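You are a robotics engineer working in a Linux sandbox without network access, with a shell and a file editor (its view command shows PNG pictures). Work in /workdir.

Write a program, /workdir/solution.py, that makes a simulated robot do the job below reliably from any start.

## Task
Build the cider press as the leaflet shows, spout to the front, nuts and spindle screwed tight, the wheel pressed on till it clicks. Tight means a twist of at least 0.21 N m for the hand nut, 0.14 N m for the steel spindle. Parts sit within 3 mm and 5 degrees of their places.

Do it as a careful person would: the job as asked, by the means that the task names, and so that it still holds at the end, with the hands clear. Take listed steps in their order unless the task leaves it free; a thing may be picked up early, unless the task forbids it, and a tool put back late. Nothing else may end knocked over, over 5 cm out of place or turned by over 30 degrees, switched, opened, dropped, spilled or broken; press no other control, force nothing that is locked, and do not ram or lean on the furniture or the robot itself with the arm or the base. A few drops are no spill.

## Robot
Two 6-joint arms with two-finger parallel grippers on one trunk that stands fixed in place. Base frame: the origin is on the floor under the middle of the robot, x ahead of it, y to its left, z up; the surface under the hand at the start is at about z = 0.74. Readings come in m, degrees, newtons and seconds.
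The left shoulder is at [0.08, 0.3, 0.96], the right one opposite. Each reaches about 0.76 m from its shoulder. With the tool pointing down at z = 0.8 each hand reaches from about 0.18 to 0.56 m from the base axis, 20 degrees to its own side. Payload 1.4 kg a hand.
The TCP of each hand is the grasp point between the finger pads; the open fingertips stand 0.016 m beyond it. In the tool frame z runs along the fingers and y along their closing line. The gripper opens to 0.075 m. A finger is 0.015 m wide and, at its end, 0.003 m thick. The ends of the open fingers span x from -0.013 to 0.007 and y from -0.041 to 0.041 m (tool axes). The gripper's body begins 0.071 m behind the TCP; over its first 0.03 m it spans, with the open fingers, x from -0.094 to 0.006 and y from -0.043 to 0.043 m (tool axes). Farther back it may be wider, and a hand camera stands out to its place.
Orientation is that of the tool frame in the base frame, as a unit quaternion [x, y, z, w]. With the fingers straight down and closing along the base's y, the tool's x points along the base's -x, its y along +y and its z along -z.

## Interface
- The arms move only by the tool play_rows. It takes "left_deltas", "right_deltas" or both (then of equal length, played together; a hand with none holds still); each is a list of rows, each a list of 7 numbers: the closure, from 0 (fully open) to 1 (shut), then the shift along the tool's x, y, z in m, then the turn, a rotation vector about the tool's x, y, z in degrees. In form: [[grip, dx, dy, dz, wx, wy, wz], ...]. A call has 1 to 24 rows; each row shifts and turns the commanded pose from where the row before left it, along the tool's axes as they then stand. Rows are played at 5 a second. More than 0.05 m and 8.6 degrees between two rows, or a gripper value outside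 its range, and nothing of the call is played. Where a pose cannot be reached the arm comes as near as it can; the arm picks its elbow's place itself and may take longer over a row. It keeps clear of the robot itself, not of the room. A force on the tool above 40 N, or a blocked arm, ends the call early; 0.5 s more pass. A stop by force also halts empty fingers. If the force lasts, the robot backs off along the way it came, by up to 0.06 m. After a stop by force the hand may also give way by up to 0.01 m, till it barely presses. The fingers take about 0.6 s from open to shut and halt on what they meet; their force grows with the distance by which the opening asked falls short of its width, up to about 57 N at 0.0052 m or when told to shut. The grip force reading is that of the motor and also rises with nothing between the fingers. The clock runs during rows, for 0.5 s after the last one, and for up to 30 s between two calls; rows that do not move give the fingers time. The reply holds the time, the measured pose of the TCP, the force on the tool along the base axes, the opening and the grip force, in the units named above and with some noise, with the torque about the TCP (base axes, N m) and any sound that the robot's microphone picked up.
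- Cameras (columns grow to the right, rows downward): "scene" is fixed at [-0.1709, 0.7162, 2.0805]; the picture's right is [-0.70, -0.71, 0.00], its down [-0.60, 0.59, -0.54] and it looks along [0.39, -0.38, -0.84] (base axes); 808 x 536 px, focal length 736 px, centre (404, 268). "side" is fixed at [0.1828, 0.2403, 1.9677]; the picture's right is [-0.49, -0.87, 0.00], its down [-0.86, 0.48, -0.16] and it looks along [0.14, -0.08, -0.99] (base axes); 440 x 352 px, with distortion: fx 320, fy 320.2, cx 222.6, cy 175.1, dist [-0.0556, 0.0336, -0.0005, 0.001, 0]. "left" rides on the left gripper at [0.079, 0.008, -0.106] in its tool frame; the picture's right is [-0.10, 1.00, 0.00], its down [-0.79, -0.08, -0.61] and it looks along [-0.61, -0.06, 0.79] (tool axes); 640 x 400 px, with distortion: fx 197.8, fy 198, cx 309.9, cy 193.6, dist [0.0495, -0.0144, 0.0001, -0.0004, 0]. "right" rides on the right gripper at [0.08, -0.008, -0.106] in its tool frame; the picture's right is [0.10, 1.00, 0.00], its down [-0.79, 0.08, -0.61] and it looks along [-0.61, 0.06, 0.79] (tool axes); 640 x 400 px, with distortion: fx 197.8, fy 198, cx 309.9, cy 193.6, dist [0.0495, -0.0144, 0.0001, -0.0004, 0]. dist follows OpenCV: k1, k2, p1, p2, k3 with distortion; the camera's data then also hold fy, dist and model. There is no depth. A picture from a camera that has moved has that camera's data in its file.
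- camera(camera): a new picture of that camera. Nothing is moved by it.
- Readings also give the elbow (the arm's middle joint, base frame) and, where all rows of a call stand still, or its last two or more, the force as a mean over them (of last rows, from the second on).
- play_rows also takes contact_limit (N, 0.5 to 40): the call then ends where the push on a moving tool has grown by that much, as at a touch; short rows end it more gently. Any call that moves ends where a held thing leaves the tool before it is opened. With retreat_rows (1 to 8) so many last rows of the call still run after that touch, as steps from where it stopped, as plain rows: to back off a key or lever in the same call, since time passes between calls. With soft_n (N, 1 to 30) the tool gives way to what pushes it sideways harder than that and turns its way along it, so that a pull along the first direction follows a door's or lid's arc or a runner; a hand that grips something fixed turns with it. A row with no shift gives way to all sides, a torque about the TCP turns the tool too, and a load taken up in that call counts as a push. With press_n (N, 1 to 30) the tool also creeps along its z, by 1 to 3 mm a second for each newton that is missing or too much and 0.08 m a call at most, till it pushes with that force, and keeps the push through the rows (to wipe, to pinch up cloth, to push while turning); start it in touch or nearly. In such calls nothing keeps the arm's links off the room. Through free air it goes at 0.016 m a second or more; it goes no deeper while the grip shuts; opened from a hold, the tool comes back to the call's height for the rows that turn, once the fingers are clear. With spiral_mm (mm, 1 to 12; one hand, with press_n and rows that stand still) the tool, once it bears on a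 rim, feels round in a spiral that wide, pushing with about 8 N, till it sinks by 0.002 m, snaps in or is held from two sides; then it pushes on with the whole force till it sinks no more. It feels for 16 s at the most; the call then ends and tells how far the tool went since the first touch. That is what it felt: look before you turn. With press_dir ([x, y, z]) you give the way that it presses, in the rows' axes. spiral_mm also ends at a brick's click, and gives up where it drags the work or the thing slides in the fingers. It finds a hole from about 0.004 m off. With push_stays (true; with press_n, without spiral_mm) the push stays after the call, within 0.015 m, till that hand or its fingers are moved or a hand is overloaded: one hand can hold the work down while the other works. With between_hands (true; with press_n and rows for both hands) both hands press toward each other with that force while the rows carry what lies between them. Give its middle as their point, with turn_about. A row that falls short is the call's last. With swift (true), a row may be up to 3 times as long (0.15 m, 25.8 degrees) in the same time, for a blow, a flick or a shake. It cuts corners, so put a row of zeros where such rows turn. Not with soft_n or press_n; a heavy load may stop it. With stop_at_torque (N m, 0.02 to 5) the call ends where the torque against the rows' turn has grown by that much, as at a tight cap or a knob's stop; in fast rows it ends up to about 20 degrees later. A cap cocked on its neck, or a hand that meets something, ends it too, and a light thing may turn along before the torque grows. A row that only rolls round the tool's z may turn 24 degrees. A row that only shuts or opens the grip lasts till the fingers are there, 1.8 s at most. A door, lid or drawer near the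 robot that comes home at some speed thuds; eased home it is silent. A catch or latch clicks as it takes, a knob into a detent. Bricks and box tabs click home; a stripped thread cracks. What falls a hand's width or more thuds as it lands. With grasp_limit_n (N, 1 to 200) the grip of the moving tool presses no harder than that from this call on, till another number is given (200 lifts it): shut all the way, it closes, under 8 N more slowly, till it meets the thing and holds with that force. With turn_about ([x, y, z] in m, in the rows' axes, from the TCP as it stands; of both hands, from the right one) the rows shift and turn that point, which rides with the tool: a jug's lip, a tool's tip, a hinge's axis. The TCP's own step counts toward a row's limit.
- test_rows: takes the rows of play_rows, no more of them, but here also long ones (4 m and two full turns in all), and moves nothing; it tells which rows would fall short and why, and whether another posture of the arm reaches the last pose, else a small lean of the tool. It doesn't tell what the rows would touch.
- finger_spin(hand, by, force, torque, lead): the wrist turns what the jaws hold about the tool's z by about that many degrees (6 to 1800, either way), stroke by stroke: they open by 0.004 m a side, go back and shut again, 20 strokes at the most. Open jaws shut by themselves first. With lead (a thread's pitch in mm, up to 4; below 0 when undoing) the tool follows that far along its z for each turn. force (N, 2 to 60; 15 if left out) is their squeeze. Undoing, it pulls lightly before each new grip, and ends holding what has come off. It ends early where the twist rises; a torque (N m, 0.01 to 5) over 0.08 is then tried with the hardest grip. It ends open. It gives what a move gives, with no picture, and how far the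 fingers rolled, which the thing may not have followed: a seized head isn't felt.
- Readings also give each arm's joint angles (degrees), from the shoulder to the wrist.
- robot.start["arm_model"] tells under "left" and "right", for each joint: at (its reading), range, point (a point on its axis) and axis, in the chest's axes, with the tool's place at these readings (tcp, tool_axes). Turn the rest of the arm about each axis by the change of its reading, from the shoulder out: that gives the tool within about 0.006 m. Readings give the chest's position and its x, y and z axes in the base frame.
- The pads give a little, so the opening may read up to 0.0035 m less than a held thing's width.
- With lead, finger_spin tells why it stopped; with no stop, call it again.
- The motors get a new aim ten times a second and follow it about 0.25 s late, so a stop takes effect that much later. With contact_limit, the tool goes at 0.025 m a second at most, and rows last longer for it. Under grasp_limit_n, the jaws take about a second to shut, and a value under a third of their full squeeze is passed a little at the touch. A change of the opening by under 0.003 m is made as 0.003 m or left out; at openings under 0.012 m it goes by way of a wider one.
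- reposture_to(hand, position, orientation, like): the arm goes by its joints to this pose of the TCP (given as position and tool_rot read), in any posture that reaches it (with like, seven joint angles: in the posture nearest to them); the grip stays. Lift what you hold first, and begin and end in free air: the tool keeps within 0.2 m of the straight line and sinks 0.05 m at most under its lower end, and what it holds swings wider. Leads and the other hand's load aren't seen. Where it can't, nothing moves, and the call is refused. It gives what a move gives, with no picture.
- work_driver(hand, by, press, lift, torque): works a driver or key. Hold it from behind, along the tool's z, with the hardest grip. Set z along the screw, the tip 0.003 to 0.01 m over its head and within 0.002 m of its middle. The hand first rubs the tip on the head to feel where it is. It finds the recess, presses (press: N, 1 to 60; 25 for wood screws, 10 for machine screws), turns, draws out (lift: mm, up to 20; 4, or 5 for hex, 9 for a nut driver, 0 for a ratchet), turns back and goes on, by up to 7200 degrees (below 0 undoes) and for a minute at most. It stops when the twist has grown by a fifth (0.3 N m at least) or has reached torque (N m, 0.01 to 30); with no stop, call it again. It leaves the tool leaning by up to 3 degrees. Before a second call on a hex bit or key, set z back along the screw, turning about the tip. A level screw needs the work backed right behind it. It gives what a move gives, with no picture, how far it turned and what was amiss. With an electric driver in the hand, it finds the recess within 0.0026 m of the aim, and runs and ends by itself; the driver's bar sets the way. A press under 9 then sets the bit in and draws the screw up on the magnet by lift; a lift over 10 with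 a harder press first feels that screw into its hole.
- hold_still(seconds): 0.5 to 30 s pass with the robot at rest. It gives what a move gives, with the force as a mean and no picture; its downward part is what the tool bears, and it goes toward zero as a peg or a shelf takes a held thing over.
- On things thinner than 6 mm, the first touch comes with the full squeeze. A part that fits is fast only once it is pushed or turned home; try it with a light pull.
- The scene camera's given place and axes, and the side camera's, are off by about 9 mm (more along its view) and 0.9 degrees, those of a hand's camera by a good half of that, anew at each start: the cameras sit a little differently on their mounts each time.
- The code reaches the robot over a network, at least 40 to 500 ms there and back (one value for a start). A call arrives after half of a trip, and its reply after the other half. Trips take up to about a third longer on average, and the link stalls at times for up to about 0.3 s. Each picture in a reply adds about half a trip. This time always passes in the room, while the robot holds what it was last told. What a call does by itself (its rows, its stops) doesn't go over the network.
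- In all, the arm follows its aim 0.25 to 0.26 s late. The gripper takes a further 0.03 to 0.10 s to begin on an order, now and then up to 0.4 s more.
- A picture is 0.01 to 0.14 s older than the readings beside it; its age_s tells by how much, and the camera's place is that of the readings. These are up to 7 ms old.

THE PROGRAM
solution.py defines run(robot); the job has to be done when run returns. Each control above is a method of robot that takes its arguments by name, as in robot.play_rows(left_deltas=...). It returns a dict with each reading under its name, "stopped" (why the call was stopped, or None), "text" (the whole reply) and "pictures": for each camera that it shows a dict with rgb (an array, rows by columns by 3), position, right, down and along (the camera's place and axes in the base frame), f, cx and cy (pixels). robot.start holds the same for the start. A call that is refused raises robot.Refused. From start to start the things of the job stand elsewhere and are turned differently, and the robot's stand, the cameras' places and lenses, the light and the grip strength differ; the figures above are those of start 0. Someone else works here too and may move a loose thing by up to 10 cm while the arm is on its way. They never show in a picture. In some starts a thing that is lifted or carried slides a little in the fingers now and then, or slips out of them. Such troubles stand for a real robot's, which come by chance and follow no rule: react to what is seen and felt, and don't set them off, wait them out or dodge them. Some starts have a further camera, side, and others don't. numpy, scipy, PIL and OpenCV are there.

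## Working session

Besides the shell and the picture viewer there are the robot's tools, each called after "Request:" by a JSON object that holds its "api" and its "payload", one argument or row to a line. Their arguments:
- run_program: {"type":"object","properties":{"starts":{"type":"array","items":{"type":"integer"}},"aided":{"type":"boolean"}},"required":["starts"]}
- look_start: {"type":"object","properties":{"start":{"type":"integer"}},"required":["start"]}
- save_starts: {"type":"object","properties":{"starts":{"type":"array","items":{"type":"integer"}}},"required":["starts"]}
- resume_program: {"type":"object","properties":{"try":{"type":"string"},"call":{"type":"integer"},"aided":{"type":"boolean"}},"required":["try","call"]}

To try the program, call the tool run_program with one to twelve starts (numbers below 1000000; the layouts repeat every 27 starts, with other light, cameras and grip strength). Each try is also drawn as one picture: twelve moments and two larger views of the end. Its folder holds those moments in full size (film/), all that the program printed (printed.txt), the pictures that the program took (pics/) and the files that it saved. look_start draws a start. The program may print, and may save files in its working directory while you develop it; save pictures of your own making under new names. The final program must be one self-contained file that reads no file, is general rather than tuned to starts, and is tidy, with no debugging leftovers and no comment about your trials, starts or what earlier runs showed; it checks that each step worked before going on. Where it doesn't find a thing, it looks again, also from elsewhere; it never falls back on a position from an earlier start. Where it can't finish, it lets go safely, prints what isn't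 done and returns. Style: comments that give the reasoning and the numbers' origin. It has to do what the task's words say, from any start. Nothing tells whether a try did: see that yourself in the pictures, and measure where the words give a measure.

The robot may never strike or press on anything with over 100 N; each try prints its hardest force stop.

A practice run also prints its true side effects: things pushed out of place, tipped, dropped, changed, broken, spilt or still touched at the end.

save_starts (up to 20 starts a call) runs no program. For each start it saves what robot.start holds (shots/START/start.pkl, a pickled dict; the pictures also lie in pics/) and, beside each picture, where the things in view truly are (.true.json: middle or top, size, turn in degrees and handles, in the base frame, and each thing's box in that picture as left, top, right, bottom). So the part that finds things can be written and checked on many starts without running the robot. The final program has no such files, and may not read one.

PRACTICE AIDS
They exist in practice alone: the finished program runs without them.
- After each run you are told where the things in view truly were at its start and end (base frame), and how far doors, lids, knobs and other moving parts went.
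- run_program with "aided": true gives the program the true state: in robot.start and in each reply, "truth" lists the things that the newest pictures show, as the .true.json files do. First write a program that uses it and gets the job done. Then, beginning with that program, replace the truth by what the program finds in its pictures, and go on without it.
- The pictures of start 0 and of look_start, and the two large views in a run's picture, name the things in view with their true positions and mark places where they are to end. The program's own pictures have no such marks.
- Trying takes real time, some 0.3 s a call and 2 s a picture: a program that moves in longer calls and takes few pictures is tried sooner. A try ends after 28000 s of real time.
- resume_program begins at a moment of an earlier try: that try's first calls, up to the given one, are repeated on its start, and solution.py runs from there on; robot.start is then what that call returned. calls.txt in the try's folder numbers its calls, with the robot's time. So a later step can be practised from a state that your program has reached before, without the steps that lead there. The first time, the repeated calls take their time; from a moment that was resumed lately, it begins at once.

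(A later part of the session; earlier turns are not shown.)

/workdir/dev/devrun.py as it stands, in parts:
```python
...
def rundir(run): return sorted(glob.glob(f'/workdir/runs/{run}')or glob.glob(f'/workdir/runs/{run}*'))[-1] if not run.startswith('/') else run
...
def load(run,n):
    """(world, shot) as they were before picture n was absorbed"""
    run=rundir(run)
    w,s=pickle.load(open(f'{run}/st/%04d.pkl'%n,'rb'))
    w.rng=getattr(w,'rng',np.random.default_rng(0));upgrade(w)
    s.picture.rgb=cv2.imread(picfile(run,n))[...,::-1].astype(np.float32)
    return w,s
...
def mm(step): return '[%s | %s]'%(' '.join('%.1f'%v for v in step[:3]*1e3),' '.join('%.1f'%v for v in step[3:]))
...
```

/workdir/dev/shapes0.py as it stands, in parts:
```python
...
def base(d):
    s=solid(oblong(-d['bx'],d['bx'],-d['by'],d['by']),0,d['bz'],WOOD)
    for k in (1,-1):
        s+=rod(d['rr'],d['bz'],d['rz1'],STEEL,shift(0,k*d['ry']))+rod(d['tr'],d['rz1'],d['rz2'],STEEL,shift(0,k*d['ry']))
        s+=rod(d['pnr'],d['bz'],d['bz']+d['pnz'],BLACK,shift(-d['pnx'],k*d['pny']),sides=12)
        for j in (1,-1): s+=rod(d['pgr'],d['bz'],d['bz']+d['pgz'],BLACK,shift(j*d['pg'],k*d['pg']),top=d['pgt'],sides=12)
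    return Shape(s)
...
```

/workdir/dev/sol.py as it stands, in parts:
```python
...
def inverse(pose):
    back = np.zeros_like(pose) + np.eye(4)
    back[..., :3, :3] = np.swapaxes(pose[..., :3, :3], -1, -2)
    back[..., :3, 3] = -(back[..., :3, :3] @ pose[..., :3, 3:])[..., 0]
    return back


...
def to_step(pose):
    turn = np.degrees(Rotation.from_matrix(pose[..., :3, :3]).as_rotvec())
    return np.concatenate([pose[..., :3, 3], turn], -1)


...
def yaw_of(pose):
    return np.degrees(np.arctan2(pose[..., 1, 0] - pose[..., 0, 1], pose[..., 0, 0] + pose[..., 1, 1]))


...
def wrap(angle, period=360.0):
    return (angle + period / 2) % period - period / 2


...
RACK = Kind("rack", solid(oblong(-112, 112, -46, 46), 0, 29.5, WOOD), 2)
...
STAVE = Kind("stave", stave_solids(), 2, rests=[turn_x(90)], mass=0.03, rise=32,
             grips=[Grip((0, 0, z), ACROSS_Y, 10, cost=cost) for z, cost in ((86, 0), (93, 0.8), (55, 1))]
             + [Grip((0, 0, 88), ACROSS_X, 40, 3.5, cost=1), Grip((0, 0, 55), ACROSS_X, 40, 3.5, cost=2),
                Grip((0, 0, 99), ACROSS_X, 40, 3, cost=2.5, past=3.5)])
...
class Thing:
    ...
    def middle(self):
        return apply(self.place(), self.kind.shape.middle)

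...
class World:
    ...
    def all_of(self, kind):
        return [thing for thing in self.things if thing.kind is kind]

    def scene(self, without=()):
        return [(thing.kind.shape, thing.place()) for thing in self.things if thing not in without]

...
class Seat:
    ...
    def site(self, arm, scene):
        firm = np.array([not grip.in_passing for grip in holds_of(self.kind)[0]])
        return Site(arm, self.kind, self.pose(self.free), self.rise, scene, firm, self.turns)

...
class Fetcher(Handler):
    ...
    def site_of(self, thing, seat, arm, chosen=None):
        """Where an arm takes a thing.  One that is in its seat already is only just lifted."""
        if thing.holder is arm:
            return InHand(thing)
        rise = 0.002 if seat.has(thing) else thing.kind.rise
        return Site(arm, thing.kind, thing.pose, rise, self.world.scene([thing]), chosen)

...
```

View /workdir/tmp/a.png

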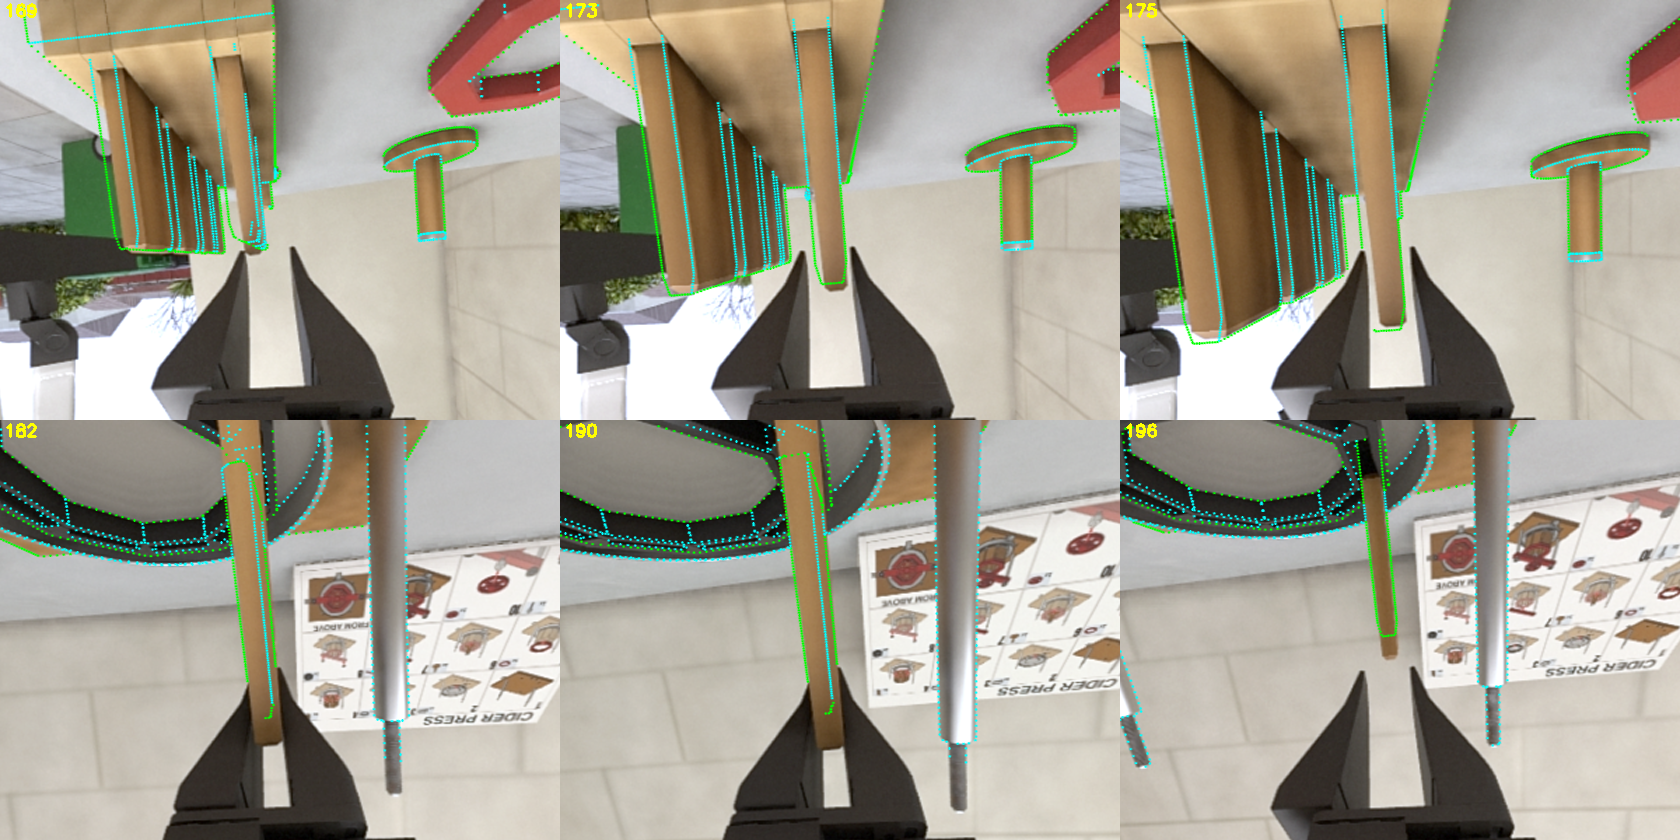

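```bash
cd /workdir/dev; cat > t30.py <<'E'
from devrun import *
b=pickle.load(open(rundir(sys.argv[1])+'/snap/%s.pkl'%sys.argv[2],'rb'));w=b.world
seat=next(s for s in b.seats if not s.done);print('seat',round(yaw_of(seat.relative)/45-2)%8,'assigned',seat.thing.middle())
gives=[seat.site(a,w.scene()) for a in b.arms]
def desc(c): 
    out=[]
    for g in range(len(c)//240):
        x=c[g*240:g*240+240];ok=np.flatnonzero(np.isfinite(x))
        if len(ok): t=180-np.abs(wrap(ok//2*3));out.append('g%d n%d %.1f t%d-%d'%(g,len(ok),x.min(),t.min(),t.max()))
    return ' '.join(out)
for g in gives: print('give',g.arm.hand,desc(g.cost))
for th in w.all_of(STAVE):
    if not th.seated:
        T=[b.site_of(th,seat,a) for a in b.arms];print(th.middle(),mm(to_step(inverse(w.all_of(RACK)[0].pose)@th.pose)),['%.1f'%(t.cost+g.cost).min() for t,g in zip(T,gives)])
        if th is seat.thing:
            for t in T: print('    ',t.arm.hand,desc(t.cost))
    else: print('seated',mm(to_step(inverse(b.base.pose)@th.pose)))
E
python t30.py 036_start112 s02; python t30.py 036_start118 s05
```

```text
seat 0 assigned [ 0.49 -0.34  0.8 ]
give left g5 n16 2.3 t45-66
give right 
[ 0.49 -0.34  0.8 ] [-80.9 -25.1 7.7 | 0.1 -0.1 -0.0] ['inf', 'inf']
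     left 
     right g0 n48 0.4 t0-39 g1 n52 0.8 t0-42 g2 n36 1.3 t0-30 g3 n42 1.3 t3-63 g5 n50 1.4 t3-75
[ 0.44 -0.35  0.8 ] [-81.2 25.0 7.7 | -0.0 0.0 -0.1] ['inf', 'inf']
[ 0.49 -0.29  0.8 ] [-26.9 -25.1 7.8 | 0.0 -0.1 0.0] ['inf', 'inf']
[ 0.44 -0.29  0.8 ] [-27.0 25.0 7.9 | -0.1 0.0 0.0] ['inf', 'inf']
[ 0.48 -0.24  0.8 ] [27.1 -25.0 7.7 | 0.2 -0.0 0.0] ['inf', 'inf']
[ 0.43 -0.24  0.8 ] [27.0 25.2 7.9 | -0.0 -0.2 0.2] ['inf', 'inf']
[ 0.48 -0.18  0.8 ] [81.3 -24.6 7.7 | 0.3 -0.3 -0.0] ['8.2', 'inf']
seated [43.8 -42.1 30.0 | -0.5 -0.2 45.4]
seat 0 assigned [ 0.52 -0.41  0.8 ]
give left g5 n4 4.9 t66-69
give right g5 n2 12.3 t69-69
[ 0.52 -0.41  0.8 ] [-80.6 -24.7 7.6 | 0.3 -0.3 0.0] ['inf', '14.6']
     left 
     right g0 n50 0.5 t0-42 g1 n54 0.9 t0-45 g2 n24 1.6 t0-27 g3 n40 1.3 t6-63 g5 n48 1.5 t6-75
[ 0.47 -0.41  0.8 ] [-81.1 24.7 7.2 | -0.0 -0.0 -0.1] ['inf', '14.7']
[ 0.51 -0.35  0.8 ] [-26.5 -25.0 7.8 | 0.2 -0.3 0.0] ['inf', '14.6']
seated [41.6 -40.3 30.3 | -0.1 -0.1 45.7]
[ 0.51 -0.3   0.8 ] [27.3 -25.0 8.0 | 0.1 -0.0 -0.1] ['inf', '14.6']
seated [-43.5 44.2 30.1 | -0.1 0.1 -134.6]
seated [0.1 -57.8 29.5 | 0.1 -0.6 -0.1]
seated [-0.2 63.0 30.5 | -0.0 0.2 -179.9]
```

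```bash
cd /workdir/dev; cat t20.py; python t20.py 036_start133 340 388 | cut -c1-220 | head -34
```

```text
from devrun import *
F=pickle.load(open(rundir(sys.argv[1])+'/follow.pkl','rb'))
for f in F:
    if int(sys.argv[2])<=f['n']<=int(sys.argv[3]): print(f['n'],f['hand'][0],f['stops'],'goal',f['goal'].round(1),'move',(f['goal']-f['j0']).round(1),'err',(f['j1']-f['goal']).round(1),'F',f['F'].round(1))
341 r 3 goal [49.6 63.6 49.9  1.2 43.6 25.1] move [ 56.4  32.3 -55.3 -35.6 113.6 112.2] err [-0.1 -0.3  0.2  0.1 -0.2 -0.1] F [ 0.1 -1.5  0.4]
343 r 1 goal [49.1 65.9 45.8  5.  42.3 26.3] move [-0.4  2.5 -4.3  3.7 -1.1  1.3] err [-0.  -0.3  0.  -0.3  0.1  0.1] F [-0.4 -1.5 -1.1]
344 r 1 goal [49.  65.6 46.2  4.6 42.4 26.4] move [0.  0.  0.4 0.  0.  0. ] err [-0.  -0.1 -0.1 -0.7  0.1 -0.1] F [1.2 0.4 0.1]
345 r 1 goal [49.1 66.  45.7  5.  42.4 26.3] move [ 0.1  0.4 -0.4  1.   0.   0. ] err [-0.  -0.1 -0.4 -0.1  0.1  0.1] F [0.1 2.1 0.9]
346 r 1 goal [49.1 65.9 45.8  4.8 42.5 26.3] move [0.  0.  0.5 0.  0.  0. ] err [ 0.  -0.2  0.1 -0.9  0.2 -0. ] F [-0.2 -0.7 -1.6]
347 r 1 goal [49.1 65.7 46.   5.  42.7 26.3] move [0. 0. 0. 1. 0. 0.] err [-0.1 -0.  -0.  -1.  -0.  -0. ] F [ 0.3  0.8 -0.9]
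348 r 1 goal [49.2 65.7 46.   5.  42.7 26.3] move [0.1 0.  0.  1.  0.  0. ] err [-0.1 -0.   0.  -1.  -0.  -0.1] F [ 0.6  1.1 -0.4]
350 r 1 goal [48.9 66.4 44.6  5.9 42.  26.2] move [-0.2  0.8 -1.4  1.9 -0.7  0. ] err [ 0.1 -0.4 -0.  -0.1 -0.2 -0.1] F [0.7 0.5 0.4]
351 r 1 goal [48.9 66.5 44.6  5.8 41.8 26.1] move [-0.1  0.4  0.   0.   0.   0. ] err [ 0.1 -0.5  0.3 -0.1  0.   0. ] F [-0.8 -0.9  0.4]
352 r 1 goal [49.  66.3 44.9  5.7 41.8 26.1] move [0.  0.3 0.  0.  0.  0. ] err [ 0.1 -0.2 -0.2  0.1  0.1  0.1] F [-0.3  1.2  1. ]
353 r 1 goal [48.9 66.4 44.6  5.8 42.  26.2] move [-0.1  0.4  0.   0.   0.   0. ] err [ 0.2 -0.4  0.1 -0.1  0.   0. ] F [-0.8  0.1  0.9]
354 r 1 goal [48.9 66.4 44.7  5.7 42.  26.2] move [-0.2  0.4  0.   0.   0.   0. ] err [ 0.  -0.4  0.2 -0.1 -0.  -0. ] F [-1.2 -0.6 -0.8]
355 r 1 goal [49.  66.3 44.9  5.6 41.9 26.2] move [0.  0.3 0.  0.  0.  0. ] err [-0.  -0.3 -0.1  0.  -0.  -0. ] F [-2.1 -2.1 -0.7]
357 r 1 goal [48.9 66.7 43.9  6.7 41.9 26.8] move [ 0.   0.7 -0.9  1.1  0.   0.5] err [ 0.2  0.2 -0.8 -0.3  0.1 -0.3] F [-1.1 -0.2 -0.1]
358 r 1 goal [49.  66.8 44.1  6.4 42.1 26.4] move [-0.1  0.   1.   0.   0.   0. ] err [-0.  -0.1 -0.5 -1.   0.2 -0. ] F [0.7 0.5 0.6]
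359 r 1 goal [49.  66.8 43.7  6.7 42.2 26.4] move [0.  0.  0.  1.4 0.  0. ] err [-0.  -0.  -0.  -1.4 -0.1 -0.1] F [2.7 1.6 0.6]
360 r 1 goal [48.9 66.7 43.7  6.7 42.2 26.3] move [0.  0.  0.  1.4 0.  0. ] err [ 0.1  0.1 -0.3 -1.1  0.1  0. ] F [ 0.6  1.1 -0.2]
361 r 1 goal [49.  66.8 43.4  6.7 42.2 26.3] move [0.  0.  0.  1.1 0.  0. ] err [-0.  0. -0. -1.  0.  0.] F [2.9 1.  0.2]
362 r 1 goal [49.  66.8 43.4  6.7 42.3 26.3] move [0. 0. 0. 1. 0. 0.] err [-0.1 -0.1  0.3 -1.1 -0.1  0. ] F [-0.5 -1.4  0.1]
364 r 1 goal [49.  67.1 43.1  7.1 42.2 26.4] move [ 0.1  0.4 -0.6  1.5  0.   0. ] err [-0.1  0.3 -1.3  0.5 -0.1  0. ] F [1.1 2.  1.8]
365 r 1 goal [48.9 67.4 42.5  7.6 42.1 26.4] move [0.  0.  0.8 0.  0.  0. ] err [ 0.1 -0.2 -0.3 -0.3 -0.  -0. ] F [-0.8 -0.8 -0.9]
366 r 1 goal [49.  67.2 42.9  7.3 42.1 26.4] move [0.  0.  0.6 0.  0.  0. ] err [-0.  -0.  -0.6  0.   0.   0. ] F [-0.3 -1.1 -0.7]
367 r 1 goal [49.  67.1 42.9  7.3 42.1 26.4] move [0.  0.  0.6 0.  0.  0. ] err [-0.   0.1 -0.6 -0.2  0.1 -0. ] F [-0.5  0.9  1.5]
368 r 1 goal [49.  67.2 43.   7.2 42.3 26.4] move [0.  0.  0.8 0.  0.  0. ] err [ 0.1 -0.2 -0.2 -0.7  0.1 -0.1] F [0.2 1.9 1.3]
369 r 1 goal [49.1 67.  42.8  7.1 42.4 26.3] move [0.  0.  0.  0.7 0.  0. ] err [-0.1 -0.2  0.4 -0.9  0.   0. ] F [-0.1 -1.1  0.4]
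371 r 1 goal [48.9 67.1 42.7  7.8 41.6 27. ] move [-0.1  0.3 -0.5  1.6 -0.8  0.6] err [ 0.1 -0.  -0.1 -0.8  0.7 -0.2] F [2.  3.  0.9]
372 r 1 goal [49.  67.  42.6  7.8 41.6 26.7] move [ 0.   0.   0.   0.8 -0.7  0. ] err [ 0.  -0.1  0.3 -1.   0.6 -0.1] F [ 0.1 -0.3 -0.6]
373 r 1 goal [49.  66.9 42.9  7.8 41.6 26.6] move [ 0.   0.   0.   1.  -0.6  0. ] err [-0.1 -0.  -0.1 -0.8  0.4  0. ] F [-0.1 -0.4 -0.4]
374 r 1 goal [49.  66.9 42.8  7.8 42.  26.7] move [0.2 0.  0.  0.8 0.  0. ] err [ 0.1 -0.2  0.4 -0.8  0.2  0.1] F [-1.4 -0.9  0.5]
375 r 1 goal [48.9 66.7 43.2  7.8 41.6 26.7] move [-0.2  0.   0.   0.8 -0.6  0. ] err [ 0.   0.1 -0.4 -0.4  0.4 -0.1] F [-0.2 -0.1  0. ]
376 r 1 goal [48.9 67.2 42.8  7.4 42.  26.6] move [0.  0.4 0.  0.  0.  0. ] err [ 0.2  0.1 -0.8  0.1  0.1  0.1] F [ 1.   1.  -0.2]
378 r 1 goal [49.1 67.7 42.1  7.5 42.1 26.7] move [0.  0.4 0.  0.  0.  0. ] err [-0.  -0.6  0.6 -0.4 -0.1 -0. ] F [-1.1 -1.8 -1.2]
379 r 1 goal [49.  67.7 41.7  8.1 42.1 26.6] move [ 0.   0.6 -0.9  1.   0.   0. ] err [-0.1 -0.1 -0.7  0.4  0.   0. ] F [1.8 2.4 1.1]
380 r 1 goal [49.  68.  41.1  8.6 42.1 26.7] move [0.  0.4 0.  0.  0.  0. ] err [ 0.1 -0.3 -0.1  0.  -0.  -0. ] F [-0.3 -0.6 -0.4]
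```

```bash
cd /workdir; wc -l dev/src/*.py; ls runs | tail -8
```

```text
   260 dev/src/10_geometry.py
   114 dev/src/20_robot.py
   110 dev/src/30_parts.py
   269 dev/src/40_vision.py
   254 dev/src/50_arm.py
   235 dev/src/60_world.py
   152 dev/src/65_search.py
   119 dev/src/70_routes.py
    68 dev/src/75_holds.py
   187 dev/src/80_survey.py
   239 dev/src/85_handling.py
   201 dev/src/87_fetching.py
    79 dev/src/88_screwing.py
   139 dev/src/90_building.py
  2426 total
036_start117
036_start118
036_start119
036_start121
036_start122
036_start123
036_start124
036_start133
```

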